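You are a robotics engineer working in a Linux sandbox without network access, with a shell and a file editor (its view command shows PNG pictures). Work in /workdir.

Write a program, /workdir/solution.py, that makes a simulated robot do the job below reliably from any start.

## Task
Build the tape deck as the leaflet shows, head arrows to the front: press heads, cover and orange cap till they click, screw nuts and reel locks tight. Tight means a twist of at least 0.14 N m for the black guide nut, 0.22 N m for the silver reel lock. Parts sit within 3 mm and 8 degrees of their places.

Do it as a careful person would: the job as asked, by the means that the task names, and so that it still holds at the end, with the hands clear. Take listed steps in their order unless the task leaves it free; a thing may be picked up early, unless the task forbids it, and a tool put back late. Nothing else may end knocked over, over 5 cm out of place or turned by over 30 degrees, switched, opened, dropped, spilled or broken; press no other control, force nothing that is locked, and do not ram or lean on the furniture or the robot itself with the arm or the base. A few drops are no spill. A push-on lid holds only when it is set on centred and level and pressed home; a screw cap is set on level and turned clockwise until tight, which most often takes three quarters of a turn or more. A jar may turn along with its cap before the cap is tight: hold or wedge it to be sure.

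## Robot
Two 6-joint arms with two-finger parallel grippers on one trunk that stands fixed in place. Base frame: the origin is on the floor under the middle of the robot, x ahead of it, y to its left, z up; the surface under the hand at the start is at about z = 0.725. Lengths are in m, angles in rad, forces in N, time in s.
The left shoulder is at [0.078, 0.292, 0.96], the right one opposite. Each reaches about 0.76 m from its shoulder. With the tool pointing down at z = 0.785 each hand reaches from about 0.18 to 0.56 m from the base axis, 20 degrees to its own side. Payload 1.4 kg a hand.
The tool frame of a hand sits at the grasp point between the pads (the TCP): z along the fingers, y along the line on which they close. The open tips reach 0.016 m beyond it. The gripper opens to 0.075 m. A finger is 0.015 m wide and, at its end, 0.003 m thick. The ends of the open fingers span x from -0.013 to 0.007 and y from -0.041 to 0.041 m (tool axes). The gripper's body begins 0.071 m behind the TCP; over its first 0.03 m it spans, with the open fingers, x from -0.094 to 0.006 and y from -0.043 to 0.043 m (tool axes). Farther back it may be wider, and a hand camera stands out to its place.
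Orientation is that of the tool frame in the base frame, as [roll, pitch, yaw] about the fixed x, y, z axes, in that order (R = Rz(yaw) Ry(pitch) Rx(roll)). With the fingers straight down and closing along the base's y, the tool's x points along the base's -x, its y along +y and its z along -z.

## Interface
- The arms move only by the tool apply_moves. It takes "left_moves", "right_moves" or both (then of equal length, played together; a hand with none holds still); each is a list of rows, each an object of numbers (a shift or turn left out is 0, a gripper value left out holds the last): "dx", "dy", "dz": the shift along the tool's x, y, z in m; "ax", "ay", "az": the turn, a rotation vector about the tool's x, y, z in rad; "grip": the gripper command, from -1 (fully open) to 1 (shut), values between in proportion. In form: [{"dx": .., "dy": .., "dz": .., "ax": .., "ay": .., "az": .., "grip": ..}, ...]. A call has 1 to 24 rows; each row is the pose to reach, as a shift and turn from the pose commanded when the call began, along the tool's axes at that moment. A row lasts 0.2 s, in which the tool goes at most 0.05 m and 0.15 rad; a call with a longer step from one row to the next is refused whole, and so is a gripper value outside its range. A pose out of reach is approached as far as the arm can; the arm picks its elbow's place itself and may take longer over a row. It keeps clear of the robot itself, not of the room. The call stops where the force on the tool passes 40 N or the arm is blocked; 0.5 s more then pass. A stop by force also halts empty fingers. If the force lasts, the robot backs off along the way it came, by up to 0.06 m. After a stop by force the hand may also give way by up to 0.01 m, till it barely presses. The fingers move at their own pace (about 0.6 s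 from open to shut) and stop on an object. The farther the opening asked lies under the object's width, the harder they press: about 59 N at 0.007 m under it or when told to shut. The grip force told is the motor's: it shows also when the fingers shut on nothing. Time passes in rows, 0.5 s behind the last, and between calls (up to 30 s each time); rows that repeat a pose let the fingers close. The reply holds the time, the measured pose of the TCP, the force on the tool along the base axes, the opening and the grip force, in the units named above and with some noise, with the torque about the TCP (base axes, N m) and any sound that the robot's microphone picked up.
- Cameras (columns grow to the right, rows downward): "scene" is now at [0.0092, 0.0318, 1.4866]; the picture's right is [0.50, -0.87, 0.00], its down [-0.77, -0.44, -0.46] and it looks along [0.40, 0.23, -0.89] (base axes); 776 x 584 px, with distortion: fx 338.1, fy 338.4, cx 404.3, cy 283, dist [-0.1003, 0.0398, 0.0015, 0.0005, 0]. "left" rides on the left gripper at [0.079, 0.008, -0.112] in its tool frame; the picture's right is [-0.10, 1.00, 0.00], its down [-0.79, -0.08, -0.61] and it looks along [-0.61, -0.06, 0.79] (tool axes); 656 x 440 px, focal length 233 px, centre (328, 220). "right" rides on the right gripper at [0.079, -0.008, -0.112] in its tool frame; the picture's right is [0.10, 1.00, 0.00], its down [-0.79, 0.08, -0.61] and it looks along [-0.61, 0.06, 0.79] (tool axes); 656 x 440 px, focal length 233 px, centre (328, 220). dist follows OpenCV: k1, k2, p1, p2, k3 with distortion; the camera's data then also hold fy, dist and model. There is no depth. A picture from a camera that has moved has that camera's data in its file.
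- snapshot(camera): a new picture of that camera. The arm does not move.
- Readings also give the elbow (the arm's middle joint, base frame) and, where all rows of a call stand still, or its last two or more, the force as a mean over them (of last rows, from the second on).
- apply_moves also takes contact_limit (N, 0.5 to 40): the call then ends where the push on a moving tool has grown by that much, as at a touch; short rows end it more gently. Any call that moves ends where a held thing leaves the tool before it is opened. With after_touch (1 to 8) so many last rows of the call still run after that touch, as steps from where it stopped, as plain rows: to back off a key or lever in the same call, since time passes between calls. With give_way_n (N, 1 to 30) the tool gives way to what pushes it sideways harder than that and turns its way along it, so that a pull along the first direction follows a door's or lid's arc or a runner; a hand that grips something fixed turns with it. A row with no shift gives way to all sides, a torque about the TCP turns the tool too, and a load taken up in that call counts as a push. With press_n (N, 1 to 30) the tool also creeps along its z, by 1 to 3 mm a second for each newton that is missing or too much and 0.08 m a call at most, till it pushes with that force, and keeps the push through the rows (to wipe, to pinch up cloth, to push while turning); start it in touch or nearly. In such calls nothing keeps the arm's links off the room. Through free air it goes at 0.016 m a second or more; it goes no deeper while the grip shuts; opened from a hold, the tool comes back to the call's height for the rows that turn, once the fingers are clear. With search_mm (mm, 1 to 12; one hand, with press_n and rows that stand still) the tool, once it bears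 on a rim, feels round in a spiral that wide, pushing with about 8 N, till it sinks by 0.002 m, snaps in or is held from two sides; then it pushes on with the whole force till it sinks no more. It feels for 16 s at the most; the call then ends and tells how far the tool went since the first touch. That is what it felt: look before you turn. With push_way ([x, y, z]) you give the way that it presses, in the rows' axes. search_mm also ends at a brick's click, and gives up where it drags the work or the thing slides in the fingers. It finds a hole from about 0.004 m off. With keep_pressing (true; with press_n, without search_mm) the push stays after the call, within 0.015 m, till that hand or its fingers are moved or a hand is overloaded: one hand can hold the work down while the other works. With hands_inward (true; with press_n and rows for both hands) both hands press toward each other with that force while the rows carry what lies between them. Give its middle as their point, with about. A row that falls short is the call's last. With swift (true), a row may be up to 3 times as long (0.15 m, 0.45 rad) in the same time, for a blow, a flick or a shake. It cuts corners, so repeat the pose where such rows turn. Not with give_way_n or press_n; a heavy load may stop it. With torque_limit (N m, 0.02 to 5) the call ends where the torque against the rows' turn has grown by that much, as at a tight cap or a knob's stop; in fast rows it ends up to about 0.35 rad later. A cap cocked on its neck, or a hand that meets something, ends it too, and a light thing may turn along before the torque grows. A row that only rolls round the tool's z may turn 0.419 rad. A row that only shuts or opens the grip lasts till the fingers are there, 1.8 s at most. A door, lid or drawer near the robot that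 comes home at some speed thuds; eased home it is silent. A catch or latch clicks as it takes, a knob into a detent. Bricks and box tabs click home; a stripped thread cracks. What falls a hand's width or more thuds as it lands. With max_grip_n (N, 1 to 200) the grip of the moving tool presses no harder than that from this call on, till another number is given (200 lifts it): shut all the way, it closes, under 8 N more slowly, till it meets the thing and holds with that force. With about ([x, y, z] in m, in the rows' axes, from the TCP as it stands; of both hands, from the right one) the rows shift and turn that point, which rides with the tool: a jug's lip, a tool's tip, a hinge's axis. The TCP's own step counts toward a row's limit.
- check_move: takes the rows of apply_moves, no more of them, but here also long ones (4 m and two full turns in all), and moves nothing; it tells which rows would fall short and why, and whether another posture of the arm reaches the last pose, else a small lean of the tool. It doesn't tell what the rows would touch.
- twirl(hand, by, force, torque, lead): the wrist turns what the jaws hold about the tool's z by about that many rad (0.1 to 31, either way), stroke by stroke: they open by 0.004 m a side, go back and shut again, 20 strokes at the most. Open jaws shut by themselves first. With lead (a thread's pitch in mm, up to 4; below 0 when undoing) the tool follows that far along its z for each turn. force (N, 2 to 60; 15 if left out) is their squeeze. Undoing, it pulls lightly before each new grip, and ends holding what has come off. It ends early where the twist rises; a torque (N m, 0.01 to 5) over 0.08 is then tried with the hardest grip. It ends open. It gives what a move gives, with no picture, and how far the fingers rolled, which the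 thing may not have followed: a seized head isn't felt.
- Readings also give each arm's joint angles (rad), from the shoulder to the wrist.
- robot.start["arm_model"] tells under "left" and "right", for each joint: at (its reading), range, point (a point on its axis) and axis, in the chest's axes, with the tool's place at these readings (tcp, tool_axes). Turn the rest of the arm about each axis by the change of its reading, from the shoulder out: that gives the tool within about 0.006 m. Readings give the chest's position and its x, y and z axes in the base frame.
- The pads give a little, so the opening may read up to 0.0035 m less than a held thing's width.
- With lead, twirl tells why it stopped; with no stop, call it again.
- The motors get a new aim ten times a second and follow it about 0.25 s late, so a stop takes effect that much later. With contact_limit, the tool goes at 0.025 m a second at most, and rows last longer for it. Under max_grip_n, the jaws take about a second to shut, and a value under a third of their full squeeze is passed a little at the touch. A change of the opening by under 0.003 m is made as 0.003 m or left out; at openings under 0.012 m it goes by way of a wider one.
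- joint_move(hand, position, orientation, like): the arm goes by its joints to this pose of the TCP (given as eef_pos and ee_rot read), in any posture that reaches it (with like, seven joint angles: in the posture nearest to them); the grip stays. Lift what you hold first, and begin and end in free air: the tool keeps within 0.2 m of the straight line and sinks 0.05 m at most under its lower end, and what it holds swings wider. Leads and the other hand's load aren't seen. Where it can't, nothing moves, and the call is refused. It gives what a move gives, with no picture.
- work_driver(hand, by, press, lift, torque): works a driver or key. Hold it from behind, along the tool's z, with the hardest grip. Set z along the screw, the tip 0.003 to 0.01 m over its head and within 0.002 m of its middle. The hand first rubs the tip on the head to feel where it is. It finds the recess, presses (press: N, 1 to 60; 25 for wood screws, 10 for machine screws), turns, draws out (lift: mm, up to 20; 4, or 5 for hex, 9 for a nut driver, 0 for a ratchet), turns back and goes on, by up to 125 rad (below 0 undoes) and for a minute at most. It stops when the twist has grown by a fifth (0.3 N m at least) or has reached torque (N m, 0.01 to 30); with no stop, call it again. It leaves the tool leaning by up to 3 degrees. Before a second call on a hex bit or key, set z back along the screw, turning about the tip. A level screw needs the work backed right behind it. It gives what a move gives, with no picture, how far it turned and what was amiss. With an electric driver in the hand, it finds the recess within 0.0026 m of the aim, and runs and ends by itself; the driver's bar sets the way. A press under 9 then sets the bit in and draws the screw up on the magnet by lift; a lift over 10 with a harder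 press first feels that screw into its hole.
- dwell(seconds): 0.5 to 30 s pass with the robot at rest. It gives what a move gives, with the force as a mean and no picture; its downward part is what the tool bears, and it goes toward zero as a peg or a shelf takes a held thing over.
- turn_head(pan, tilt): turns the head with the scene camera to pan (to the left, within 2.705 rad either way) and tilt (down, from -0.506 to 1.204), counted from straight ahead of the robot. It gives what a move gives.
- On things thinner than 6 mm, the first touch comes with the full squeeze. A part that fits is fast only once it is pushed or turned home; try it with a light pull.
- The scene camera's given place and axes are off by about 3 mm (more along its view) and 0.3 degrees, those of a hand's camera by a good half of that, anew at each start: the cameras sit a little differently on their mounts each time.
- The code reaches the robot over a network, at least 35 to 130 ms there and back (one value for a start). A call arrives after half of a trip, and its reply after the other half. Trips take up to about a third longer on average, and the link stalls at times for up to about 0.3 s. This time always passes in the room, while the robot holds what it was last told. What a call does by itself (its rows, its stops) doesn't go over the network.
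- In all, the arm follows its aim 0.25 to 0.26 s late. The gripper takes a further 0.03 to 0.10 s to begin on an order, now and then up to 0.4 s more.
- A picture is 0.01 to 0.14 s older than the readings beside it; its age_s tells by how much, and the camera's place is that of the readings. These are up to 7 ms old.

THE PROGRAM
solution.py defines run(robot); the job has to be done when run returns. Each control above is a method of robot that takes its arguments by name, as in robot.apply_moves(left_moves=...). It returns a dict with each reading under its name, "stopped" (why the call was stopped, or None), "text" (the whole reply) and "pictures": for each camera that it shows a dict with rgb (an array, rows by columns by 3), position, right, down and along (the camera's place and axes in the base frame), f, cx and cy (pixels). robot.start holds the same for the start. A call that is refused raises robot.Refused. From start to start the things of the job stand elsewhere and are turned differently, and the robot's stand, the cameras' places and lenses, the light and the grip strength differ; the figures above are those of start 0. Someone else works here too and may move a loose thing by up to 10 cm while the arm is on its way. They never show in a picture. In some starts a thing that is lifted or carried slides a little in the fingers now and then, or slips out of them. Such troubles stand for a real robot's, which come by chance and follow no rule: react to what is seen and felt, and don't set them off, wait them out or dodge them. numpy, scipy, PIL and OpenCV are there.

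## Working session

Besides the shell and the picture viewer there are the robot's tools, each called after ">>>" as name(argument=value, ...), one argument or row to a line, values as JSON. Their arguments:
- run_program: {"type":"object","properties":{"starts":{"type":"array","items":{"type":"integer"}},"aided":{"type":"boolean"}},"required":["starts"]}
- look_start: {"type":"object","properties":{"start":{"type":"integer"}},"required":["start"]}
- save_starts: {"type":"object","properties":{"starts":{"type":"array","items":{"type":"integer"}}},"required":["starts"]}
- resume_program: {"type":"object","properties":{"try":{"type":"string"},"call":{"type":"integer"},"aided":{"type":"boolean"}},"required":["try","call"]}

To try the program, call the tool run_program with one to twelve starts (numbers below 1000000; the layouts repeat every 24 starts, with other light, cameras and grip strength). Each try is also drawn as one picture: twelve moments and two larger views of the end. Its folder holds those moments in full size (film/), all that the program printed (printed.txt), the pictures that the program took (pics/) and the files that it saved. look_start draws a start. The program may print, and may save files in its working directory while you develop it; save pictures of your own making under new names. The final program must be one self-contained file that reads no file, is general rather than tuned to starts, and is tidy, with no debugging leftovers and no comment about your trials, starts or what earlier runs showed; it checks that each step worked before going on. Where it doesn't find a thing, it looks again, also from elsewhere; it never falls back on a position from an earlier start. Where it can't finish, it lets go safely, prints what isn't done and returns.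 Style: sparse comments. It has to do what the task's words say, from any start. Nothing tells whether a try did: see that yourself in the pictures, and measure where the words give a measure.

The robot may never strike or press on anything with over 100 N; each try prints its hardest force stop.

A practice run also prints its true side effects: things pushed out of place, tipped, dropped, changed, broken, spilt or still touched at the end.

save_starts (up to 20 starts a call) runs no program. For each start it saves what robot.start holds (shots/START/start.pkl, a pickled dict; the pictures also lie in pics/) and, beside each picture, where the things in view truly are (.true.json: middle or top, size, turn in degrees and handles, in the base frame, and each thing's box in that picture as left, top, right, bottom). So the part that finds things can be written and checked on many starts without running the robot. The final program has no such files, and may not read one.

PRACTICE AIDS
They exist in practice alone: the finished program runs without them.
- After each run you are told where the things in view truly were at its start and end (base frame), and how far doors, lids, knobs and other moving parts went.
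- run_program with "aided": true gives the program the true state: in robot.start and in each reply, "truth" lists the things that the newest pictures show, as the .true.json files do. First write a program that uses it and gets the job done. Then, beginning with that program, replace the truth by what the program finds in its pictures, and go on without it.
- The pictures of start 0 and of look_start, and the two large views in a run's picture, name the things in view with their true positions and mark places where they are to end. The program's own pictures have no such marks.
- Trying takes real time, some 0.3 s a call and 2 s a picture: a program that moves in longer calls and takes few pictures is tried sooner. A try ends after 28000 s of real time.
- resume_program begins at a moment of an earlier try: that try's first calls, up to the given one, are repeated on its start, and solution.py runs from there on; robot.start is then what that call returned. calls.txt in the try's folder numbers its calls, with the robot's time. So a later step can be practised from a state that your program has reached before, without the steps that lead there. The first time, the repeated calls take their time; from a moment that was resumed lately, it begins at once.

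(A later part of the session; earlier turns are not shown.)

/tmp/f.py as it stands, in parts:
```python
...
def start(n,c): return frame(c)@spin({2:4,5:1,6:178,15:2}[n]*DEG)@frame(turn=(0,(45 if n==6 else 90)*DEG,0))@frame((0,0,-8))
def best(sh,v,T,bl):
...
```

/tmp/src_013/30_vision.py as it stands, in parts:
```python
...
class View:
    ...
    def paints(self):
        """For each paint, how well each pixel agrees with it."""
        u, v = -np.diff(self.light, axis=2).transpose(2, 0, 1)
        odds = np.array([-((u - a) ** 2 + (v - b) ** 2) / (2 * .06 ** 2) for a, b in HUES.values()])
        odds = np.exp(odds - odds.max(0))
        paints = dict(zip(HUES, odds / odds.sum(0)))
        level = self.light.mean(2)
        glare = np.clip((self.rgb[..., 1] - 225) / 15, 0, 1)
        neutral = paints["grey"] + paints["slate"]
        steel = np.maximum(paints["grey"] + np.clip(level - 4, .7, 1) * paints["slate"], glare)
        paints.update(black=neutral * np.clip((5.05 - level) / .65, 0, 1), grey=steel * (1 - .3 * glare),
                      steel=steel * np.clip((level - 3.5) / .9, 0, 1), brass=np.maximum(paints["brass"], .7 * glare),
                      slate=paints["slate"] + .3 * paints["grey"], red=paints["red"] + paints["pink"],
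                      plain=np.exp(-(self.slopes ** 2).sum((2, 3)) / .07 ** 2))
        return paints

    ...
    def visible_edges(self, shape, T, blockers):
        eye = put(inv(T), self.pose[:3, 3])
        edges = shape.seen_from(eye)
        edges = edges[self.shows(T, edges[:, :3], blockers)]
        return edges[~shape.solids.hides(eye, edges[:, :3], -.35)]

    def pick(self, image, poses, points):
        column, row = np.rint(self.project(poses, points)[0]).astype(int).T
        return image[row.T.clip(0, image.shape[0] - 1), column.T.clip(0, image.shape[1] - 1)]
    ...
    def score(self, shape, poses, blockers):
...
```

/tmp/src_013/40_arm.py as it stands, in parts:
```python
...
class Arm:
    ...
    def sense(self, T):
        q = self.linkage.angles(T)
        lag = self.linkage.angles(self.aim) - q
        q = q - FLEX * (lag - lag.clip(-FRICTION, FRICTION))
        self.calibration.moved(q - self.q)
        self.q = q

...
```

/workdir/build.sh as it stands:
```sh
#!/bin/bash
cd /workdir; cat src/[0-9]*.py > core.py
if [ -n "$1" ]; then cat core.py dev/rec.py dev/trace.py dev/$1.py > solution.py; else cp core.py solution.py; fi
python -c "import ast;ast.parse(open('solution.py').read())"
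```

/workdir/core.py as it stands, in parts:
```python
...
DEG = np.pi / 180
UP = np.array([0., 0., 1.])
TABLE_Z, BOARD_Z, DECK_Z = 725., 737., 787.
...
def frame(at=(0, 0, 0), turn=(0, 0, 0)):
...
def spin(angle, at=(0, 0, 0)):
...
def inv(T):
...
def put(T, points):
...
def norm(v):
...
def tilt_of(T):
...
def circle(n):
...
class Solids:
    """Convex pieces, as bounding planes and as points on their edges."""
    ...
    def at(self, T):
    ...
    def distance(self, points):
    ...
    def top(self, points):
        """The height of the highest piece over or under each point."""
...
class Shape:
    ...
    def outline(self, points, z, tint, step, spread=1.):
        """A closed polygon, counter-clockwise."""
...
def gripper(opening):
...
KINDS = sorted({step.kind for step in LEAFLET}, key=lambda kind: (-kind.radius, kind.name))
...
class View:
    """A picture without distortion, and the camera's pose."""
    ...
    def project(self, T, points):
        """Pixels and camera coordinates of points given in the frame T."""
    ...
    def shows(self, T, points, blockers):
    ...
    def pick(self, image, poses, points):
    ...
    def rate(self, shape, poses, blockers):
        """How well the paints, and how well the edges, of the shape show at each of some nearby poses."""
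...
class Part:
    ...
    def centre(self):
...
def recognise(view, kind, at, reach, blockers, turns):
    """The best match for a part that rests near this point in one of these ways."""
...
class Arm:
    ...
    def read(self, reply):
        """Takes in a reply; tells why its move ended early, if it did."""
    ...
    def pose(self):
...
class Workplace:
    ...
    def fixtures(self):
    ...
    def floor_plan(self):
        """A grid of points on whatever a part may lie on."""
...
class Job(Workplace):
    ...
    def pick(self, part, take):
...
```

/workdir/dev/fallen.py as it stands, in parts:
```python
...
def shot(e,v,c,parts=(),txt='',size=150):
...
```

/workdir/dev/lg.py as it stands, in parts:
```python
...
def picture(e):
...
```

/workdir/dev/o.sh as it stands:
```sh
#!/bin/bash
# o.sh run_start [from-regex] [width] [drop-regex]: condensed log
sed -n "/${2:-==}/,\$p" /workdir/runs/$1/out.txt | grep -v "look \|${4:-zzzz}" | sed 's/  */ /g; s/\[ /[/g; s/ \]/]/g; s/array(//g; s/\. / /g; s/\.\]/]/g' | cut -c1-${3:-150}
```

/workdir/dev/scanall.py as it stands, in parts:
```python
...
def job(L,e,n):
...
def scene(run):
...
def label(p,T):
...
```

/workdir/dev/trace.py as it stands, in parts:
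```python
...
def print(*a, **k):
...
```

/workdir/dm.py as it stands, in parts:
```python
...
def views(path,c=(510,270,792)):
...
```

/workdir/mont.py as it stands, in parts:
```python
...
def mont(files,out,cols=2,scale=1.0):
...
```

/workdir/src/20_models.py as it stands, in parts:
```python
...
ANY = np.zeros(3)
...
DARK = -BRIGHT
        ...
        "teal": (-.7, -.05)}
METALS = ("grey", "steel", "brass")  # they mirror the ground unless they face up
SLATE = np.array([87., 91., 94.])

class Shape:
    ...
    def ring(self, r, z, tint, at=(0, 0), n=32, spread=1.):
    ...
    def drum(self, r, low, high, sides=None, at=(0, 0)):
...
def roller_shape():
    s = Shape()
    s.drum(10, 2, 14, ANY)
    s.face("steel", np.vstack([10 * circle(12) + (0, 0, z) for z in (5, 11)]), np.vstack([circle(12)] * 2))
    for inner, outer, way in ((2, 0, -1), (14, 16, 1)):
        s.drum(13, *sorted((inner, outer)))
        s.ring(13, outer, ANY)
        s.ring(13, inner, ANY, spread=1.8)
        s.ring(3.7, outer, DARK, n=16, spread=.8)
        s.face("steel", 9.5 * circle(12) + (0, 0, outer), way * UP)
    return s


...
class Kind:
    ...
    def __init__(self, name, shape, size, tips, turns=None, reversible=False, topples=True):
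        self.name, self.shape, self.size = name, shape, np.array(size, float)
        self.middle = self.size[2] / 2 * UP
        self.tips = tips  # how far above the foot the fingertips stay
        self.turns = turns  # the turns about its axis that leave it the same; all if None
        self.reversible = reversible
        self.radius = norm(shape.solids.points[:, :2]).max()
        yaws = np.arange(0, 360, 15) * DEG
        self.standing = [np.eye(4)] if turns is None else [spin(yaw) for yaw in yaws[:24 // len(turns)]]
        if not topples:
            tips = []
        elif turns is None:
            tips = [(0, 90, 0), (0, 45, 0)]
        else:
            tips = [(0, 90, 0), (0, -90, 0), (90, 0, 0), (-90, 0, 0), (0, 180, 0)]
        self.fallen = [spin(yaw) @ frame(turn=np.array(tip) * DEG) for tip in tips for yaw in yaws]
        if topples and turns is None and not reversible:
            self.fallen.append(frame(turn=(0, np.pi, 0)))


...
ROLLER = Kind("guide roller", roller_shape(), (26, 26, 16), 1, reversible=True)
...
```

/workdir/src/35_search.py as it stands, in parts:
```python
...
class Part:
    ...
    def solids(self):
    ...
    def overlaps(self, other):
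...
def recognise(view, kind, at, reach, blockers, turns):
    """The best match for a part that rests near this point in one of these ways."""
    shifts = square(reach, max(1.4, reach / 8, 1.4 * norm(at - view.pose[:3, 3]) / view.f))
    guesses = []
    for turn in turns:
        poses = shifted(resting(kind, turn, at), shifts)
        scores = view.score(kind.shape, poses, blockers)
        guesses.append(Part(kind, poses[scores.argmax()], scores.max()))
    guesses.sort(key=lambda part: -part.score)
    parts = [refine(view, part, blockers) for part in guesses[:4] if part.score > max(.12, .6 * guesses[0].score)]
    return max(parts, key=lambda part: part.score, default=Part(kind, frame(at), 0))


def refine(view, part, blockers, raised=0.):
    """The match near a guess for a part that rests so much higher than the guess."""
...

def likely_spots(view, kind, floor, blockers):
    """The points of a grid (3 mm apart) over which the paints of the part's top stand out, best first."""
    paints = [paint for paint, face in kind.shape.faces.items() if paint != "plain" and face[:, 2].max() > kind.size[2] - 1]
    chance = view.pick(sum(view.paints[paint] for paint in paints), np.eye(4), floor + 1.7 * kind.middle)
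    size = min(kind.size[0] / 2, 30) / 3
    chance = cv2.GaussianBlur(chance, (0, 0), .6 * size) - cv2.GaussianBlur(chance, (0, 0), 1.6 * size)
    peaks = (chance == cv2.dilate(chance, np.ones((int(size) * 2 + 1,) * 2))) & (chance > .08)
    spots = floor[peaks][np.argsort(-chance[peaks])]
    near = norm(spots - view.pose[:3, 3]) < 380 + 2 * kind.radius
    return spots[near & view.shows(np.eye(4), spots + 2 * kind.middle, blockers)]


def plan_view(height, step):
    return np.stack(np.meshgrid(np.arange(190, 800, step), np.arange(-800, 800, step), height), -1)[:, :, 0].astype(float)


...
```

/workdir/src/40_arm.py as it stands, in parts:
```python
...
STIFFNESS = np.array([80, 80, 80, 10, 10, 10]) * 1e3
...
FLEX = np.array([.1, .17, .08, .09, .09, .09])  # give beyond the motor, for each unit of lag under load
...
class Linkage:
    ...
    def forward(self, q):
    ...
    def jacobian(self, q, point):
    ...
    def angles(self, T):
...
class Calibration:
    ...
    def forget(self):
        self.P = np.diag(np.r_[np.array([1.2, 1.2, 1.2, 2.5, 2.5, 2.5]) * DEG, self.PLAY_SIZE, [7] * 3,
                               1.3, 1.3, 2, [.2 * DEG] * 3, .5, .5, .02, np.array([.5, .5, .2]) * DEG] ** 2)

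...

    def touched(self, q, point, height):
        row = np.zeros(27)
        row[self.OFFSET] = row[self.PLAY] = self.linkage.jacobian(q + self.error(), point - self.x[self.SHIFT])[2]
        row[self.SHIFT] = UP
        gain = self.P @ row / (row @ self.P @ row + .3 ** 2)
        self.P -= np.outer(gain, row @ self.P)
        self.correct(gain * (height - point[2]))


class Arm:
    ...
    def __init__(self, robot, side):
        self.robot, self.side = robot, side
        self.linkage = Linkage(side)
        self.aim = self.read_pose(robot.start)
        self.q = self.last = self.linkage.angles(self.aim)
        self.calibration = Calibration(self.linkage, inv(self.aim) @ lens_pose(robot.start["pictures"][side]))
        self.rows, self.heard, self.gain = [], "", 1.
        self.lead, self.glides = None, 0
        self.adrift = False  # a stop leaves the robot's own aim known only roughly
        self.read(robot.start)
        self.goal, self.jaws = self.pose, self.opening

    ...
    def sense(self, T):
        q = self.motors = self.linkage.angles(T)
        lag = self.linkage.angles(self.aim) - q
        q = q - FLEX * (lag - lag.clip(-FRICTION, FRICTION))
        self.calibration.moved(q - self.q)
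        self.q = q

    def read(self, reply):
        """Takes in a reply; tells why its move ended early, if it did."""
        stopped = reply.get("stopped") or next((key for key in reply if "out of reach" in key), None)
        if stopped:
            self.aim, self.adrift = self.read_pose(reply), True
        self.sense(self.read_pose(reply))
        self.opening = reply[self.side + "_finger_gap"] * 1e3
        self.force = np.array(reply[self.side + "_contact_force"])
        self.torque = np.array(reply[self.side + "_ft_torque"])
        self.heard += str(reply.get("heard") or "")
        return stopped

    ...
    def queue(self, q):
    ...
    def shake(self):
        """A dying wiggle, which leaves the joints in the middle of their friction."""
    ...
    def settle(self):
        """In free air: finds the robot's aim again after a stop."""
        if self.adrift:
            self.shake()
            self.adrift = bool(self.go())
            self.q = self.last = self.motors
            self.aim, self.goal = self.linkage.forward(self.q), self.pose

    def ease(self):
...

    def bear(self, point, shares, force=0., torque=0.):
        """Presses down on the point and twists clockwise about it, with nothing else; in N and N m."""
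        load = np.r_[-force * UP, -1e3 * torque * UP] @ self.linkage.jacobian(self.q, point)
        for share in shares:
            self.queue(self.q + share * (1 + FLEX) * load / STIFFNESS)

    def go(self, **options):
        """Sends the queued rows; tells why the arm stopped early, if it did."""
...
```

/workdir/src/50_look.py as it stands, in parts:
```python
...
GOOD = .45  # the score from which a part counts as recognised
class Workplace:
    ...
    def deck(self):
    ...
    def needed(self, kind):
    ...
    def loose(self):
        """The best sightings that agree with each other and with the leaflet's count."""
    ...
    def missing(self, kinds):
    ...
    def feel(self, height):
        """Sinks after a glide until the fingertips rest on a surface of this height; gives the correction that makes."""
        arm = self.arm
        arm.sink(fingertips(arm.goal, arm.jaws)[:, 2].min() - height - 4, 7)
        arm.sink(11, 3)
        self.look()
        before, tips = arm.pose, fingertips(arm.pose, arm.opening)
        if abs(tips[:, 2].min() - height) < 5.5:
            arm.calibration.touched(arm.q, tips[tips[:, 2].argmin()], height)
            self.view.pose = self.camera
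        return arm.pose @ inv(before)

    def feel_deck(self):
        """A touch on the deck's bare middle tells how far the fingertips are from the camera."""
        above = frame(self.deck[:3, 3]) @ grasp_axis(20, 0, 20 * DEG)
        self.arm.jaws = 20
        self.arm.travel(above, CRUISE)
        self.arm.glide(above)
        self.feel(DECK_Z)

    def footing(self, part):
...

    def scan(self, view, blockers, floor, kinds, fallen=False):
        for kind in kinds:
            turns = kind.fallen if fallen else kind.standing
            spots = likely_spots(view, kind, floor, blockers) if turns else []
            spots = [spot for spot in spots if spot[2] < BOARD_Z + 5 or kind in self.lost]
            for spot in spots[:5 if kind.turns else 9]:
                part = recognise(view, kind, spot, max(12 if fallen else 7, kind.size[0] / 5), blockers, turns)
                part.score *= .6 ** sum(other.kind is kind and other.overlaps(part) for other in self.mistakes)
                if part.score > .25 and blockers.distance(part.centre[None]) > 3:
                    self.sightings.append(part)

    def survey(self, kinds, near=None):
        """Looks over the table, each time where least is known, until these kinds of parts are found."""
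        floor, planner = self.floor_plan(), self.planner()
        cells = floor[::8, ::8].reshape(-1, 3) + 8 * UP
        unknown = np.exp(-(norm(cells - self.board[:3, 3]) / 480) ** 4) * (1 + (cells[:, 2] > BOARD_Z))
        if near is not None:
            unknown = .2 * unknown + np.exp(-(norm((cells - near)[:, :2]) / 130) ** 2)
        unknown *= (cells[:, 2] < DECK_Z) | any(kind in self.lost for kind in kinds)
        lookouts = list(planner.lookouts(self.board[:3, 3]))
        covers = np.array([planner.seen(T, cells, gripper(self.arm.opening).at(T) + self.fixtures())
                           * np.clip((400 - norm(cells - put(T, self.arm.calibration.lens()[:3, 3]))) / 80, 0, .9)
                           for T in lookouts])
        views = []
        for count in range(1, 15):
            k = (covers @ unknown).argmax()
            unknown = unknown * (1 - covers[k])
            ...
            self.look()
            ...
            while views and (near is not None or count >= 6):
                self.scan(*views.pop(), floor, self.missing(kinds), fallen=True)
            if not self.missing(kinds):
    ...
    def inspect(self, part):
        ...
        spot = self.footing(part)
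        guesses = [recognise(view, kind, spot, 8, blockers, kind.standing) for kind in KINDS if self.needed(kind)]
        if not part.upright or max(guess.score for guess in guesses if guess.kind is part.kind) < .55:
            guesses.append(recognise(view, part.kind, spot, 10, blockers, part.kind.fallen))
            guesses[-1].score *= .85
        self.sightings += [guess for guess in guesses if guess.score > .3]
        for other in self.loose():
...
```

View /workdir/v/a.png

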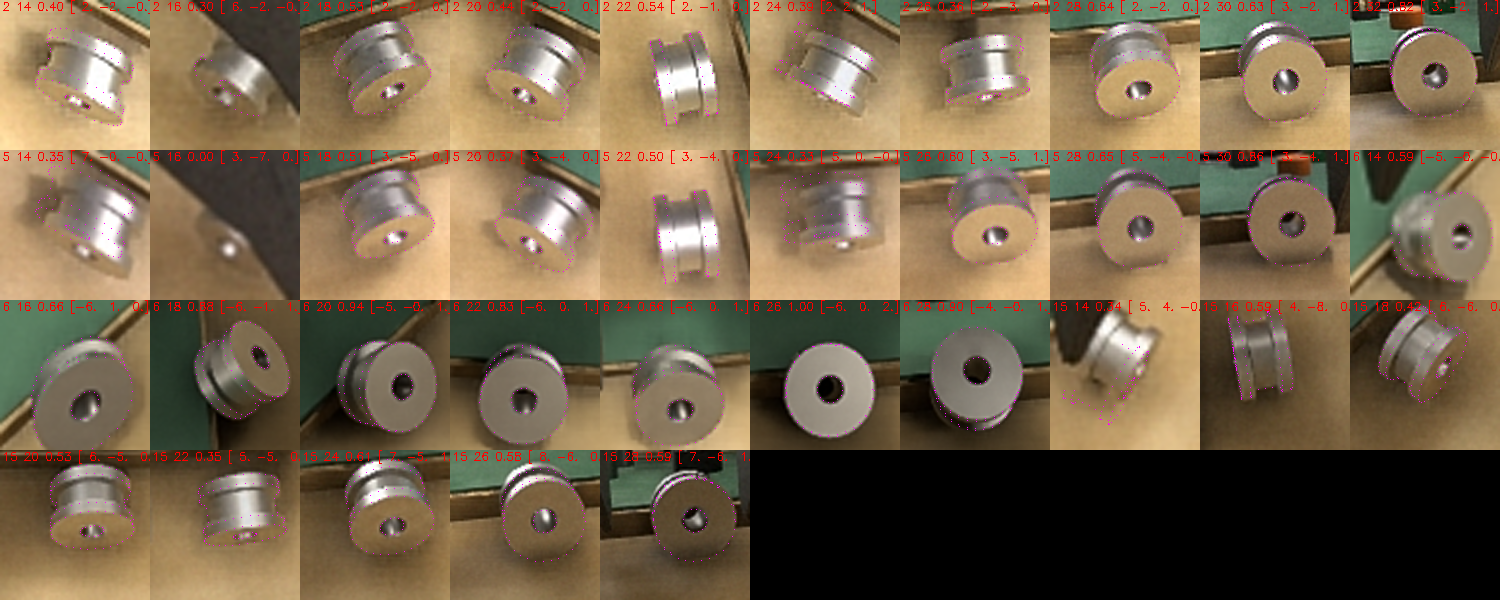

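```bash
cd /workdir && python - <<'E'
import re
def sub(f,a,b):
    s=open(f).read();assert s.count(a)==1,(f,a,s.count(a));open(f,'w').write(s.replace(a,b))
sub('src/20_models.py','''    s.drum(10, 2, 14, ANY)
    s.face("steel", np.vstack([10 * circle(12) + (0, 0, z) for z in (5, 11)]), np.vstack([circle(12)] * 2))
    for inner, outer, way in ((2, 0, -1), (14, 16, 1)):
        s.drum(13, *sorted((inner, outer)))
        s.ring(13, outer, ANY)
        s.ring(13, inner, ANY, spread=1.8)
        s.ring(3.7, outer, DARK, n=16, spread=.8)
        s.face("steel", 9.5 * circle(12) + (0, 0, outer), way * UP)
''','''    s.drum(10.8, 3.3, 12.7, ANY)
    for r, z in ((13, 1.6), (10.8, 8), (13, 14.4)):
        s.face("steel", r * circle(24) + (0, 0, z), circle(24))
    for inner, outer, way in ((3.3, 0, -1), (12.7, 16, 1)):
        s.drum(13, *sorted((inner, outer)))
        s.ring(13, outer, ANY)
        s.ring(13, inner, ANY, spread=1.5)
        s.ring(3.7, outer, ANY, n=16, spread=.8)
        for paint in ("steel", "ground"):
            s.face(paint, 9.5 * circle(12) + (0, 0, outer), way * UP)
''')
sub('src/20_models.py','''METALS = ("grey", "steel", "brass")  # they mirror the ground unless they face up
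''','''MIRRORS = {"grey": 1, "steel": 1, "brass": 1, "ground": -1}  # metal shows its own hue only where it mirrors the sky
''')
sub('src/30_vision.py','''        eye = put(inv(T), self.pose[:3, 3])
        paint, count = np.ones(len(poses)), 0
        for name, face in shape.faces.items():
            way = T[2, :3] if name in METALS else eye / norm(eye)
            face = face[face[:, 3:] @ way > .45, :3]
''','''        eye = put(inv(T), self.pose[:3, 3])
        eye, paint, count = eye / norm(eye), np.ones(len(poses)), 0
        for name, face in shape.faces.items():
            facing = face[:, 3:] @ eye
            rise = (2 * facing[:, None] * face[:, 3:] - eye) @ T[2, :3]
            face = face[(facing > .2) & (rise * MIRRORS[name] > .2) if name in MIRRORS else facing > .45, :3]
''')
sub('src/30_vision.py','''                      slate=paints["slate"] + .3 * paints["grey"], red=paints["red"] + paints["pink"],
''','''                      slate=paints["slate"] + .3 * paints["grey"], red=paints["red"] + paints["pink"],
                      ground=sum(paints[name] for name in ("board", "green", "wood", "brown")),
''')
E
./build.sh; cat > /tmp/g.py <<'E'
import sys;sys.path.insert(0,'/workdir/dev');sys.path.insert(0,'/tmp')
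from f import *
ims=[];ok=0
for n,e,J,v,bl,c in D:
    ref=Part(ROLLER,best(ROLLER.shape,v,start(n,c),bl)[0]);ref.score=v.score(ROLLER.shape,ref.pose[None],bl)[0]
    sp=np.array([*(ref.centre[:2]+(3,-3)),725.])
    p=recognise(v,ROLLER,sp,10,bl,ROLLER.fallen);u=recognise(v,ROLLER,sp,8,bl,ROLLER.standing)
    a=np.arccos(min(1,abs(p.pose[:3,2]@ref.pose[:3,2])))/DEG;d=norm(p.centre-ref.centre);g=a<20 and d<4;ok+=g
    ims.append(shot(e,v,c,[p],txt=f"{'' if g else 'X'} {p.score:.2f}/{ref.score:.2f}/{u.score:.2f} a{a:.0f} d{d:.0f}"))
print(ok,len(D));mont(ims,'/workdir/v/a.png',10)
E
time python /tmp/g.py
```

```text
24 35
real	0m16.047s
user	0m14.825s
sys	0m1.221s
```

View /workdir/v/a.png

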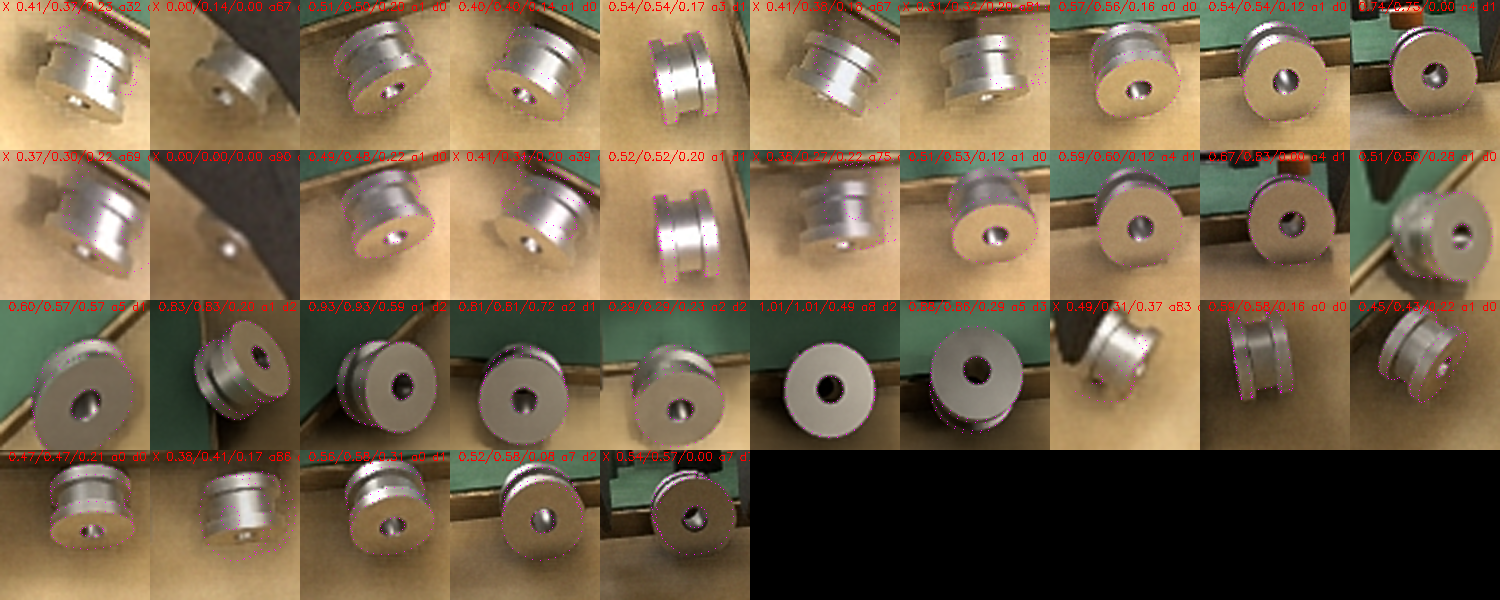

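```bash
cd /workdir && cat > dev/ed.py <<'E'
def sub(f,a,b):
    f='/workdir/'+f if f.startswith(('src','dev')) else f
    s=open(f).read();assert s.count(a)==1,(f,a,s.count(a));open(f,'w').write(s.replace(a,b))
E
python - <<'E'
import sys;sys.path.insert(0,'dev')
from ed import sub
sub('src/35_search.py','''    parts = [refine(view, part, blockers) for part in guesses[:4] if part.score > max(.12, .6 * guesses[0].score)]
    return max(parts, key=lambda part: part.score, default=Part(kind, frame(at), 0))
''','''    parts = [refine(view, part, blockers) for part in guesses[:8] if part.score > max(.12, .6 * guesses[0].score)]
    if at[2] < BOARD_Z + 5:
        for part in parts:
            part.score *= isolation(view, part, blockers) ** (.5 if part.upright else 2)
    return max(parts, key=lambda part: part.score, default=Part(kind, frame(at), 0))


def isolation(view, part, blockers):
    """The share of bare ground in what shows just outside the part's outline."""
    points = part.solids.points
    rim = points[ConvexHull(view.project(np.eye(4), points)[0], qhull_options="QJ").vertices]
    rim = np.vstack([rim, (rim + np.roll(rim, 1, 0)) / 2])
    rim = rim + 3 * (rim - part.centre) / norm(rim - part.centre)[:, None]
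    rim = rim[view.shows(np.eye(4), rim, blockers)]
    return view.pick(view.paints["ground"], np.eye(4), rim).mean() if len(rim) > 5 else 0
''')
E
./build.sh; python /tmp/g.py; sed -i 's/^print(ok,len(D));/print(ok,len(D),txt);/; s/^    ims.append(shot(e,v,c,\[p\],txt=\(.*\)))$/    txt.append(\1);ims.append(shot(e,v,c,[p],txt=txt[-1]))/; s/^ims=\[\];/ims=[];txt=[];/' /tmp/g.py; python /tmp/g.py
```

```text
23 35
23 35 ['X 0.32/0.37/0.23 a64 d9', 'X 0.00/0.14/0.00 a67 d15', ' 0.50/0.50/0.19 a1 d0', 'X 0.39/0.40/0.14 a46 d10', ' 0.54/0.54/0.17 a3 d1', 'X 0.37/0.38/0.17 a67 d6', 'X 0.30/0.32/0.20 a76 d8', ' 0.57/0.56/0.16 a0 d0', ' 0.50/0.54/0.11 a1 d0', ' 0.55/0.75/0.00 a4 d1', 'X 0.37/0.30/0.22 a69 d8', 'X 0.00/0.00/0.00 a90 d7', ' 0.49/0.48/0.22 a1 d0', 'X 0.42/0.31/0.20 a39 d10', ' 0.52/0.52/0.20 a1 d1', 'X 0.36/0.27/0.22 a78 d4', ' 0.51/0.53/0.12 a1 d0', ' 0.58/0.60/0.11 a4 d1', ' 0.46/0.83/0.00 a4 d1', ' 0.48/0.50/0.24 a1 d0', ' 0.54/0.57/0.49 a5 d1', ' 0.83/0.83/0.19 a1 d2', ' 0.93/0.93/0.54 a1 d2', ' 0.72/0.81/0.62 a2 d1', ' 0.28/0.29/0.20 a2 d2', ' 0.99/1.01/0.41 a9 d3', ' 0.85/0.86/0.23 a6 d4', 'X 0.47/0.31/0.36 a83 d6', ' 0.59/0.58/0.16 a0 d0', ' 0.45/0.43/0.22 a1 d0', ' 0.46/0.47/0.21 a0 d0', 'X 0.38/0.41/0.17 a86 d5', ' 0.50/0.58/0.29 a0 d1', ' 0.48/0.58/0.07 a7 d2', 'X 0.30/0.57/0.00 a7 d7']
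```

```bash
cd /workdir && sed -i 's/            part.score \*= isolation(view, part, blockers) \*\* (.5 if part.upright else 2)/            part.score *= min(1, isolation(view, part, blockers) + (.25 if part.upright else .1))/' src/35_search.py && ./build.sh && cat > /tmp/h.py <<'E'
import sys;sys.path.insert(0,'/workdir/dev')
from fallen import *
L,n,E,T=scene('014_start22');ims=[]
for e in E:
    J=job(L,e,n);v=View(picture(e),e['cam'],e['gain']);bl=gripper(e['opening']).at(e['tool'])+J.fixtures()
    for t in T:
        c=np.array(t['centre'])*1e3
        if t['name']==ROLLER.name and v.shows(np.eye(4),c[None],bl)[0] and norm(c-e['cam'][:3,3])<380:
            p=recognise(v,ROLLER,np.array([*c[:2],725]),9,bl,ROLLER.standing);sp=likely_spots(v,ROLLER,J.floor_plan(),bl);d=norm(sp[:,:2]-c[:2]) if len(sp) else np.array([999])
            pa,ed=v.rate(ROLLER.shape,p.pose[None],bl)
            ims.append(shot(e,v,c,[p],txt=f"{p.score:.2f} {pa[0]:.2f} {ed[0]:.2f} k{d.argmin()} d{d.min():.0f}"))
print(e['gain'],len(ims));a=cv2.resize(picture(E[0])['rgb'][::-1,::-1,::-1],(450,300));mont(ims[:12],'/workdir/v/a.png',6);b=cv2.imread('/workdir/v/a.png');b=cv2.copyMakeBorder(b,0,300-b.shape[0],0,0,0);cv2.imwrite('/workdir/v/a.png',np.hstack([a,b]))
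E
python /tmp/h.py
```

```text
[0.54 0.54 0.54] 5
```

View /workdir/v/a.png

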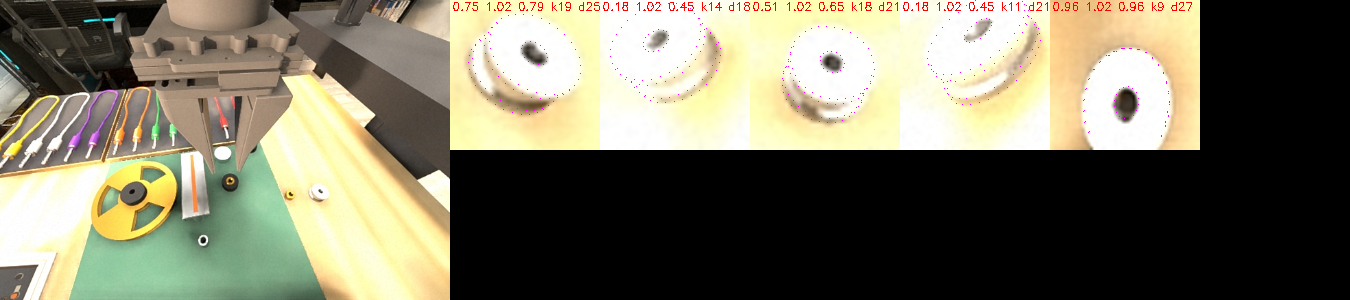

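```bash
cd /workdir && python - <<'E'
import sys;sys.path.insert(0,'dev')
from ed import sub
s=open('src/35_search.py').read()
a=s.index('def likely_spots');b=s.index('def plan_view')
s=s[:a]+'''def likely_spots(view, kind, floor, blockers, by_colour):
    """The points of a grid (3 mm apart) over which the part's paints, or else any edges, stand out; best first."""
    paints = [paint for paint, face in kind.shape.faces.items()
              if paint not in ("plain", "ground") and face[:, 2].max() > kind.size[2] - 1]
    image = sum(view.paints[paint] for paint in paints) if by_colour else 1 - view.paints["plain"]
    chance = view.pick(image, np.eye(4), floor + (1.7 if by_colour else 1) * kind.middle)
    size = min(kind.size[0] / 2, 30) / 3
    chance = cv2.GaussianBlur(chance, (0, 0), .6 * size) - cv2.GaussianBlur(chance, (0, 0), 1.6 * size)
    if not by_colour:
        ring = np.abs(norm(np.indices((61, 61)).T - 30) - (kind.size.max() / 2 + 10) / 3) < 1
        chance *= cv2.filter2D(view.pick(view.paints["ground"], np.eye(4), floor), -1, ring / ring.sum()) ** 2
    peaks = (chance == cv2.dilate(chance, np.ones((int(size) * 2 + 1,) * 2))) & (chance > .08)
    spots = floor[peaks][np.argsort(-chance[peaks])]
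    near = norm(spots - view.pose[:3, 3]) < 380 + 2 * kind.radius
    return spots[near & view.shows(np.eye(4), spots + 2 * kind.middle, blockers)]


'''+s[b:]
open('src/35_search.py','w').write(s)
sub('src/30_vision.py','''        glare = np.clip((self.rgb[..., 1] - 225) / 15, 0, 1)
        neutral = paints["grey"] + paints["slate"]
        steel = np.maximum(paints["grey"] + np.clip(level - 4, .7, 1) * paints["slate"], glare)
''','''        glare, white = np.clip((self.rgb[..., 1:] - (225, 205)) / 15, 0, 1).transpose(2, 0, 1).astype(np.float32)
        neutral = paints["grey"] + paints["slate"]
        steel = np.maximum(paints["grey"] + np.clip(level - 4, .7, 1) * paints["slate"], glare * white)
''')
sub('src/30_vision.py','''ground=sum(paints[name] for name in ("board", "green", "wood", "brown")),''','''ground=np.maximum(sum(paints[name] for name in ("board", "green", "wood", "brown")), glare),''')
sub('src/50_look.py','''    def scan(self, view, blockers, floor, kinds, fallen=False):
        for kind in kinds:
            turns = kind.fallen if fallen else kind.standing
            spots = likely_spots(view, kind, floor, blockers) if turns else []
            spots = [spot for spot in spots if spot[2] < BOARD_Z + 5 or kind in self.lost]
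            for spot in spots[:5 if kind.turns else 9]:
                part = recognise(view, kind, spot, max(12 if fallen else 7, kind.size[0] / 5), blockers, turns)
                part.score *= .6 ** sum(other.kind is kind and other.overlaps(part) for other in self.mistakes)
                if part.score > .25 and blockers.distance(part.centre[None]) > 3:
                    self.sightings.append(part)
''','''    def match(self, view, blockers, kind, spot, reach, fallen):
        """How a part of this kind fits in best near the spot; it counts as fallen only if that fits clearly better."""
        part = recognise(view, kind, spot, reach, blockers, kind.standing)
        if fallen and kind.fallen and part.score < .7:
            other = recognise(view, kind, spot, reach, blockers, kind.fallen)
            return other if other.score > 1.12 * part.score else part
        return part

    def scan(self, view, blockers, floor, kinds, thorough=False):
        known = sum((part.solids for part in self.loose() if thorough and part.score > GOOD), Solids())
        for kind in kinds:
            for by_colour in (True, False)[:1 + thorough]:
                spots = [spot for spot in likely_spots(view, kind, floor, blockers, by_colour)
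                         if (spot[2] < BOARD_Z + 5 or kind in self.lost) and known.distance(spot[None] + 5 * UP) > 5]
                for spot in spots[:5 if kind.turns or thorough else 9]:
                    part = self.match(view, blockers, kind, spot, max(12 if thorough else 7, kind.size[0] / 5), thorough)
                    part.score *= .6 ** sum(other.kind is kind and other.overlaps(part) for other in self.mistakes)
                    if part.score > .25 and blockers.distance(part.centre[None]) > 3:
                        self.sightings.append(part)
''')
sub('src/50_look.py','self.missing(kinds), fallen=True)','self.missing(kinds), thorough=True)')
sub('src/50_look.py','''        guesses = [recognise(view, kind, spot, 8, blockers, kind.standing) for kind in KINDS if self.needed(kind)]
        if not part.upright or max(guess.score for guess in guesses if guess.kind is part.kind) < .55:
            guesses.append(recognise(view, part.kind, spot, 10, blockers, part.kind.fallen))
            guesses[-1].score *= .85
''','''        guesses = [self.match(view, blockers, kind, spot, 12 if kind is part.kind else 8, kind is part.kind)
                   for kind in KINDS if self.needed(kind)]
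''')
E
./build.sh; cat > dev/resurvey.py <<'E'
import sys;sys.path.insert(0,'/workdir/dev')
from scanall import *
for run in sys.argv[1:]:
    L,n,E,T=scene(run);t0=time.time();J=job(L,E[-1],n);fl=J.floor_plan();views=[]
    for count,e in enumerate(E,1):
        views.append((View(picture(e),e['cam'],e['gain']),gripper(e['opening']).at(e['tool'])+J.fixtures()))
        J.scan(*views[-1],fl,KINDS)
        while views and (count>=6 or count==len(E)): J.scan(*views.pop(),fl,J.missing(KINDS),True)
        if not J.missing(KINDS): break
    P=J.loose();f=lambda p:f"{p.kind.name.split()[-1]} {p.score:.2f} {p.centre.round()} t{tilt_of(p.pose)/DEG:.0f}"
    print(run,count,len(E),round(time.time()-t0),'s',len(P),'FALSE',[f(p) for p in P if label(p,T)==False],'LOW',[f(p) for p in P if label(p,T)!=False and (p.score<.6 or not p.upright)])
E
(python dev/resurvey.py 014_start22 014_start2 014_start0 014_start1 013_start0 013_start2 > /tmp/1 & python dev/resurvey.py 014_start3 014_start6 014_start11 014_start7 013_start1 013_start3; wait; cat /tmp/1)
```

```text
014_start3 6 6 25 s 17 FALSE ['sleeve 0.42 [386. -76. 738.] t38'] LOW ['nut 0.58 [403. -43. 744.] t0']
014_start6 5 5 11 s 17 FALSE ['roller 0.75 [ 385. -170.  738.] t90'] LOW ['nut 0.49 [392.  -1. 744.] t0']
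014_start11 5 5 9 s 17 FALSE [] LOW ['nut 0.59 [388. -10. 744.] t0', 'nut 0.56 [389. 642. 744.] t0']
014_start7 6 6 18 s 17 FALSE [] LOW ['nut 0.91 [398. -53. 754.] t24']
013_start1 4 4 7 s 17 FALSE [] LOW ['nut 0.60 [399. -55. 743.] t0', 'sleeve 0.54 [456.  57. 748.] t0']
013_start3 6 6 11 s 17 FALSE [] LOW ['nut 0.58 [400. 600. 744.] t0', 'nut 0.55 [402. -44. 744.] t0']
014_start22 14 14 61 s 17 FALSE ['roller 0.71 [ 648. -130.  742.] t36'] LOW ['cap 0.43 [449. 561. 742.] t0']
014_start2 6 6 25 s 17 FALSE ['roller 0.47 [498.  21. 750.] t90'] LOW ['nut 0.50 [393. -57. 744.] t0']
014_start0 4 4 8 s 17 FALSE [] LOW ['nut 0.55 [387. 583. 744.] t0', 'nut 0.53 [393. -53. 744.] t0', 'sleeve 0.53 [452.  55. 748.] t0']
014_start1 4 4 7 s 17 FALSE [] LOW ['nut 0.53 [399. -55. 743.] t0']
013_start0 5 6 8 s 17 FALSE [] LOW ['sleeve 0.54 [451.  54. 748.] t0']
013_start2 6 6 23 s 17 FALSE ['roller 0.55 [451. -82. 739.] t45'] LOW ['nut 0.56 [394. -58. 744.] t0']
```

```bash
cd /workdir && cat >> dev/resurvey.py <<'E'
    from fallen import shot
    for p in P:
        if label(p,T)==False or not p.upright:
            e=max(E,key=lambda e:View(picture(e),e['cam'],e['gain']).score(p.kind.shape,p.pose[None],gripper(e['opening']).at(e['tool'])+J.fixtures())[0])
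            cv2.imwrite(f'/tmp/fp_{run}_{int(p.score*100)}.png',shot(e,View(picture(e),e['cam']),p.centre,[p],run[4:]+' '+f(p),240))
E
cat > dev/rs.sh <<'E'
rm -f /tmp/fp_*; cd /workdir; (python dev/resurvey.py $1 > /tmp/1 & python dev/resurvey.py $2; wait; cat /tmp/1); python -c "
import glob,cv2;from mont import mont;mont([cv2.imread(f) for f in sorted(glob.glob('/tmp/fp_*'))],'v/a.png',6)"
E
bash dev/rs.sh "014_start22" "014_start2 014_start6 013_start2" >/dev/null
```

```text
(no output)
```

View /workdir/v/a.png

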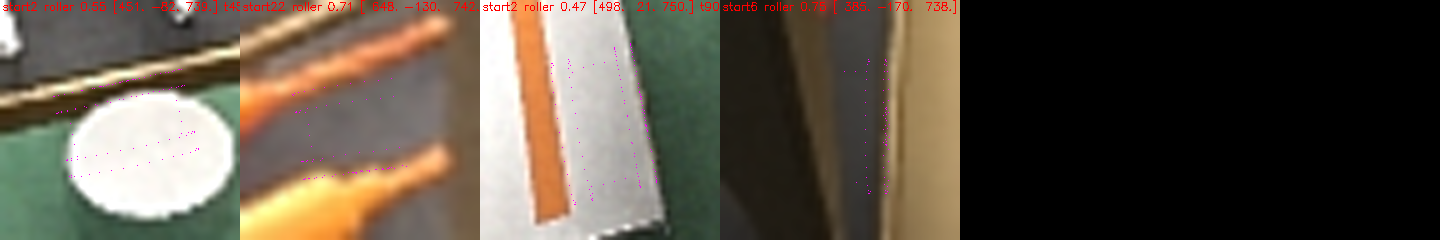

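```bash
cd /workdir && python - <<'E'
import sys;sys.path.insert(0,'dev')
from ed import sub
sub('src/35_search.py','''            part.score *= min(1, isolation(view, part, blockers) + (.25 if part.upright else .1))
''','''            part.score *= min(1, isolation(view, part, blockers) + .1) ** (.5 if part.upright else 2)
''')
sub('src/35_search.py','''    """The share of bare ground in what shows just outside the part's outline."""''','''    """The share of bare ground just outside the part's outline; what is hidden counts by half."""''')
sub('src/35_search.py','''    rim = rim[view.shows(np.eye(4), rim, blockers)]
    return view.pick(view.paints["ground"], np.eye(4), rim).mean() if len(rim) > 5 else 0
''','''    return np.where(view.shows(np.eye(4), rim, blockers), view.pick(view.paints["ground"], np.eye(4), rim), .5).mean()
''')
sub('src/50_look.py','''            other = recognise(view, kind, spot, reach, blockers, kind.fallen)
''','''            ledge = spot[2] > BOARD_Z + 5 or np.ptp(self.ground().top(spot + (kind.radius + reach) * circle(8))) > 5
            other = recognise(view, kind, spot, reach, blockers, kind.fallen + (kind.leaning if ledge else []))
''')
sub('src/50_look.py','''        known = sum((part.solids for part in self.loose() if thorough and part.score > GOOD), Solids())
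''','''        blockers = sum((part.solids for part in self.loose() if thorough and part.score > GOOD), blockers)
''')
sub('src/50_look.py','''                         if (spot[2] < BOARD_Z + 5 or kind in self.lost) and known.distance(spot[None] + 5 * UP) > 5]
''','''                         if spot[2] < BOARD_Z + 5 or kind in self.lost]
''')
sub('src/50_look.py','''                    part.score *= .6 ** sum(other.kind is kind and other.overlaps(part) for other in self.mistakes)
                    if part.score > .25 and blockers.distance(part.centre[None]) > 3:
''','''                    if part.score > .25 and blockers.distance(part.centre[None]) > 3:
                        part.score *= .6 ** sum(other.kind is kind and other.overlaps(part) for other in self.mistakes)
''')
sub('src/20_models.py','''        if not topples:
            tips = []
        elif turns is None:
            tips = [(0, 90, 0), (0, 45, 0)]
        else:
            tips = [(0, 90, 0), (0, -90, 0), (90, 0, 0), (-90, 0, 0), (0, 180, 0)]
        self.fallen = [spin(yaw) @ frame(turn=np.array(tip) * DEG) for tip in tips for yaw in yaws]
        if topples and turns is None and not reversible:
            self.fallen.append(frame(turn=(0, np.pi, 0)))
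''','''        tips = [(0, 90, 0), (0, -90, 0), (90, 0, 0), (-90, 0, 0), (0, 180, 0)][:5 if turns else 1] if topples else []
        self.fallen = [spin(yaw) @ frame(turn=np.array(tip) * DEG) for tip in tips for yaw in yaws]
        if topples and turns is None and not reversible:
            self.fallen.append(frame(turn=(0, np.pi, 0)))
        self.leaning = [spin(yaw) @ frame(turn=(0, 45 * DEG, 0)) for yaw in yaws if turns is None]
''')
E
./build.sh; bash dev/rs.sh "014_start22 014_start2 014_start0 013_start0 013_start2" "014_start3 014_start6 014_start11 014_start7 013_start1 013_start3 014_start1"; python /tmp/g.py | cut -c1-20
```

```text
014_start3 6 6 20 s 17 FALSE ['sleeve 0.42 [386. -76. 738.] t38'] LOW ['nut 0.58 [403. -43. 744.] t0']
014_start6 5 5 10 s 17 FALSE ['roller 0.48 [ 385. -170.  738.] t90'] LOW ['nut 0.49 [392.  -1. 744.] t0']
014_start11 5 5 9 s 17 FALSE [] LOW ['nut 0.59 [388. -10. 744.] t0', 'nut 0.56 [389. 642. 744.] t0']
014_start7 6 6 17 s 17 FALSE [] LOW ['nut 0.54 [398. -53. 744.] t0']
013_start1 4 4 6 s 17 FALSE [] LOW ['nut 0.60 [399. -55. 743.] t0', 'sleeve 0.54 [456.  57. 748.] t0']
013_start3 6 6 11 s 17 FALSE [] LOW ['nut 0.58 [400. 600. 744.] t0', 'nut 0.55 [402. -44. 744.] t0']
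014_start1 4 4 7 s 17 FALSE [] LOW ['nut 0.52 [399. -55. 743.] t0']
014_start22 14 14 82 s 17 FALSE ['roller 0.43 [660. 505. 753.] t38'] LOW ['cap 0.43 [449. 561. 742.] t0']
014_start2 6 6 22 s 17 FALSE [] LOW ['nut 0.49 [393. -57. 744.] t0', 'roller 0.43 [350. 503. 738.] t90']
014_start0 4 4 8 s 17 FALSE [] LOW ['nut 0.55 [387. 583. 744.] t0', 'nut 0.53 [393. -53. 744.] t0', 'sleeve 0.52 [452.  55. 748.] t0']
013_start0 5 6 9 s 17 FALSE [] LOW ['sleeve 0.54 [451.  54. 748.] t0']
013_start2 6 6 22 s 17 FALSE [] LOW ['nut 0.56 [394. -58. 744.] t0', 'roller 0.39 [349. 505. 738.] t90']
21 35 [' 0.37/0.37/0
```

```bash
cd /workdir && python - <<'E'
import sys;sys.path.insert(0,'dev')
from ed import sub
sub('src/35_search.py','''    if at[2] < BOARD_Z + 5:
        for part in parts:
            part.score *= min(1, isolation(view, part, blockers) + .1) ** (.5 if part.upright else 2)
    return max(parts, key=lambda part: part.score, default=Part(kind, frame(at), 0))
''','''    part = max(parts, key=lambda part: part.score, default=Part(kind, frame(at), 0))
    if parts and at[2] < BOARD_Z + 5:
        part.score *= min(1, isolation(view, part, blockers) + .12) ** (.5 if part.upright else 2)
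    return part
''')

# arm
sub('src/40_arm.py','''1.3, 1.3, 2, [.2 * DEG] * 3, .5, .5, .02, np.array([.5, .5, .2]) * DEG] ** 2)''','''1.3, 1.3, 2, [.2 * DEG] * 3, .5, .5, 1.2, np.array([.6, .6, .2]) * DEG] ** 2)''')
sub('src/40_arm.py','''    def touched(self, q, point, height):
        row = np.zeros(27)
''','''    def touched(self, q, point, height, on_deck):
        row = np.zeros(27)
        row[self.DECK] = -on_deck * np.r_[UP, np.cross(point - self.deck[:3, 3], UP)]
''')
sub('src/40_arm.py','''        """In free air: finds the robot's aim again after a stop."""
        if self.adrift:
            self.shake()
            self.adrift = bool(self.go())
            self.q = self.last = self.motors
            self.aim, self.goal = self.linkage.forward(self.q), self.pose
''','''        """In free air, after a stop: tells the robot its aim afresh."""
        if self.adrift and not self.go():
            aim = self.linkage.forward(self.last)
            try:
                reply = self.robot.joint_move(hand=self.side, position=(aim[:3, 3] / 1e3).tolist(), like=self.posture,
                                              orientation=Rotation.from_matrix(aim[:3, :3]).as_euler("xyz").tolist())
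            except self.robot.Refused:
                return
            self.aim, self.adrift = aim, False
            self.read(reply)
''')
sub('src/40_arm.py','''        q = self.motors = self.linkage.angles(T)
''','''        q = self.linkage.angles(T)
''')
sub('src/40_arm.py','''        self.opening = reply[self.side + "_finger_gap"] * 1e3
''','''        self.opening, self.posture = reply[self.side + "_finger_gap"] * 1e3, list(reply[self.side + "_joint angles"])
''')
sub('src/40_arm.py','''    def bear(self, point, shares, force=0., torque=0.):
        """Presses down on the point and twists clockwise about it, with nothing else; in N and N m."""
        load = np.r_[-force * UP, -1e3 * torque * UP] @ self.linkage.jacobian(self.q, point)
        for share in shares:
            self.queue(self.q + share * (1 + FLEX) * load / STIFFNESS)
''','''    def bear(self, q, point, forces):
        """From the joint readings q, presses straight down on the point with these forces (N), a row each."""
        give = (1 + FLEX) * self.linkage.jacobian(q, point)[2] / STIFFNESS
        for force in forces:
            self.queue(q - force * give)
''')
sub('src/40_arm.py','''        self.lead, self.glides = None, 0
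        self.rise(height)
''','''        self.lead, self.glides = None, 0
        self.rise(height)
        self.settle()
''')

# look
sub('src/50_look.py','''        if abs(tips[:, 2].min() - height) < 5.5:
            arm.calibration.touched(arm.q, tips[tips[:, 2].argmin()], height)
''','''        if abs(tips[:, 2].min() - height) < 5.5:
            arm.calibration.touched(arm.q, tips[tips[:, 2].argmin()], height, height > BOARD_Z + 5)
''')
sub('src/50_look.py','''        self.feel(DECK_Z)
''','''        self.feel(self.deck[2, 3])
''')
E
grep -n "DECK_Z" src/*; sed -n 1,12p runs/014_start11/out.txt | cut -c1-200; dev/o.sh 014_start11 "== 0" 170 "zzz" | head -24
```

```text
src/10_base.py:13:TABLE_Z, BOARD_Z, DECK_Z = 725., 737., 787.
src/20_models.py:96:    s.block((-173, 173), (-124, 118.4), (BOARD_Z - DECK_Z, PAINT))
src/35_search.py:116:    grid = plan_view(DECK_Z, 5)
src/50_look.py:101:        arm.calibration.deck = spin(yaw_of(deck), (*deck[:2, 3], DECK_Z))
src/50_look.py:198:        unknown *= (cells[:, 2] < DECK_Z) | any(kind in self.lost for kind in kinds)
0 layout 11
0 ORIENT
5    look start  [ 0.26 -0.52  0.47]
7    look start  [-0.58 -1.75 -0.13]
9    look start  [0.47 0.48 0.67]
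12    look start  [-1.37 -0.17 -0.42]
12  feel 787.0 corr [ 0.5 -0.  -2.7] tips 0.12 Fz 8.7 mount [-0.3  2.4 -1.2]
14    look survey NOT ALIGNED [0. 0. 0.]
17    look survey NOT ALIGNED [0. 0. 0.]
19    look survey  [-1.89  0.56 -0.36]
21    look survey  [ 1.31 -0.73  0.18]
23    look survey NOT ALIGNED [0. 0. 0.]
23 == 0 black erase head clock 65.0 cpu 16
25 inspect 0.87 moved [2.9 -2 -0] t-e [-4.5 -1.2 1.6] yaw -1 tilt 0/0 [('capstan sleeve', 0.42)]
28 inspect 0.93 moved [-4.9 -1.7 0.1] t-e [0.4 0.5 1.6] yaw -2 tilt 0/0 [('capstan sleeve', 0.37)]
28 plan True [502 582 748] pitch 0 take 41 40 [28 67 -39 -31 -0 -107] place 33 40 [-1 36 5 -45 -0 -1]
30 between 0.77 t-e [0.6 1.4 1.5] yaw -3 tilt 0/0 miss [-2.4 1.1 -5.9]
32 between 0.81 t-e [0.5 1.4 1.5] yaw -2 tilt 0/0 miss [-0.5 1.5 -1.7]
34 between 0.8 t-e [0.7 1.3 1.5] yaw -2 tilt 0/0 miss [-1.3 1.6 -1.5]
36 load 0.86 ch [-1.8 1.3 0] t-e [0.7 0.4 1.3] yaw -1 tilt 0/1
36 picked 20.9 tips 9.27
39 load 0.99 ch [-0.1 -0.1 0.1] t-e [-4 0.6 2.4] yaw -1 tilt 1/0 off [0 2.3 51.1]
41 load 1.0 ch [0 -0 0] t-e [-3.4 0.3 2.4] yaw -1 tilt 1/1 off [-2.6 -0.3 8.1]
43 load 0.99 ch [-0 0 -0] t-e [-2.8 1 2.7] yaw -1 tilt 1/0 off [0.8 0.1 13.8]
45 load 0.99 ch [-0 -0 -0] t-e [-3.1 0.1 2.5] yaw -1 tilt 1/0 off [-0.8 -0.1 13]
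47 load 1.0 ch [0 -0 0] t-e [-3.1 0.2 2.9] yaw -1 tilt 1/0 off [0.2 -0.2 11.6]
48 PECK 4 [0 0] depth 3.65 off [0.1 -0.4] F [2.5 0.7 0.7] t-e [-3.1 0.2 2.9] yaw -1 tilt 1/0
52 CLICK False [15.8, 19.6, 25.7, -1.9] '' [-1.9 1.2 3.6]
54 load 1.0 ch [-0 0 -0] t-e [-2.8 0.5 2.6] yaw -1 tilt 1/0 off [0.9 0.5 11.9]
56 load 0.99 ch [-0 0 -0] t-e [-3.3 0.6 3] yaw -1 tilt 1/0 off [0.3 -0.6 12.5]
58 load 0.98 ch [0 0 0] t-e [-3 0.4 2.2] yaw -1 tilt 1/0 off [0.1 -0.4 12.3]
59 PECK 3 [0 0] depth 3.87 off [-0.1 -0.3] F [1.2 0 2.9] t-e [-3 0.4 2.2] yaw -1 tilt 1/0
62 CLICK False [14.5, 20.9, -0.4] '' [-0.3 0.2 3]
64 load 0.99 ch [0 -0 0] t-e [-3.2 0.7 2.1] yaw -1 tilt 1/0 off [0.2 1.3 11.4]
66 load 0.99 ch [-0 0 -0] t-e [-3.7 0.3 2.3] yaw -1 tilt 1/0 off [2.7 -0.3 13.2]
68 load 0.98 ch [-0 -0 -0] t-e [-3.7 1 2.8] yaw -1 tilt 1/0 off [0.7 -0 11.8]
```

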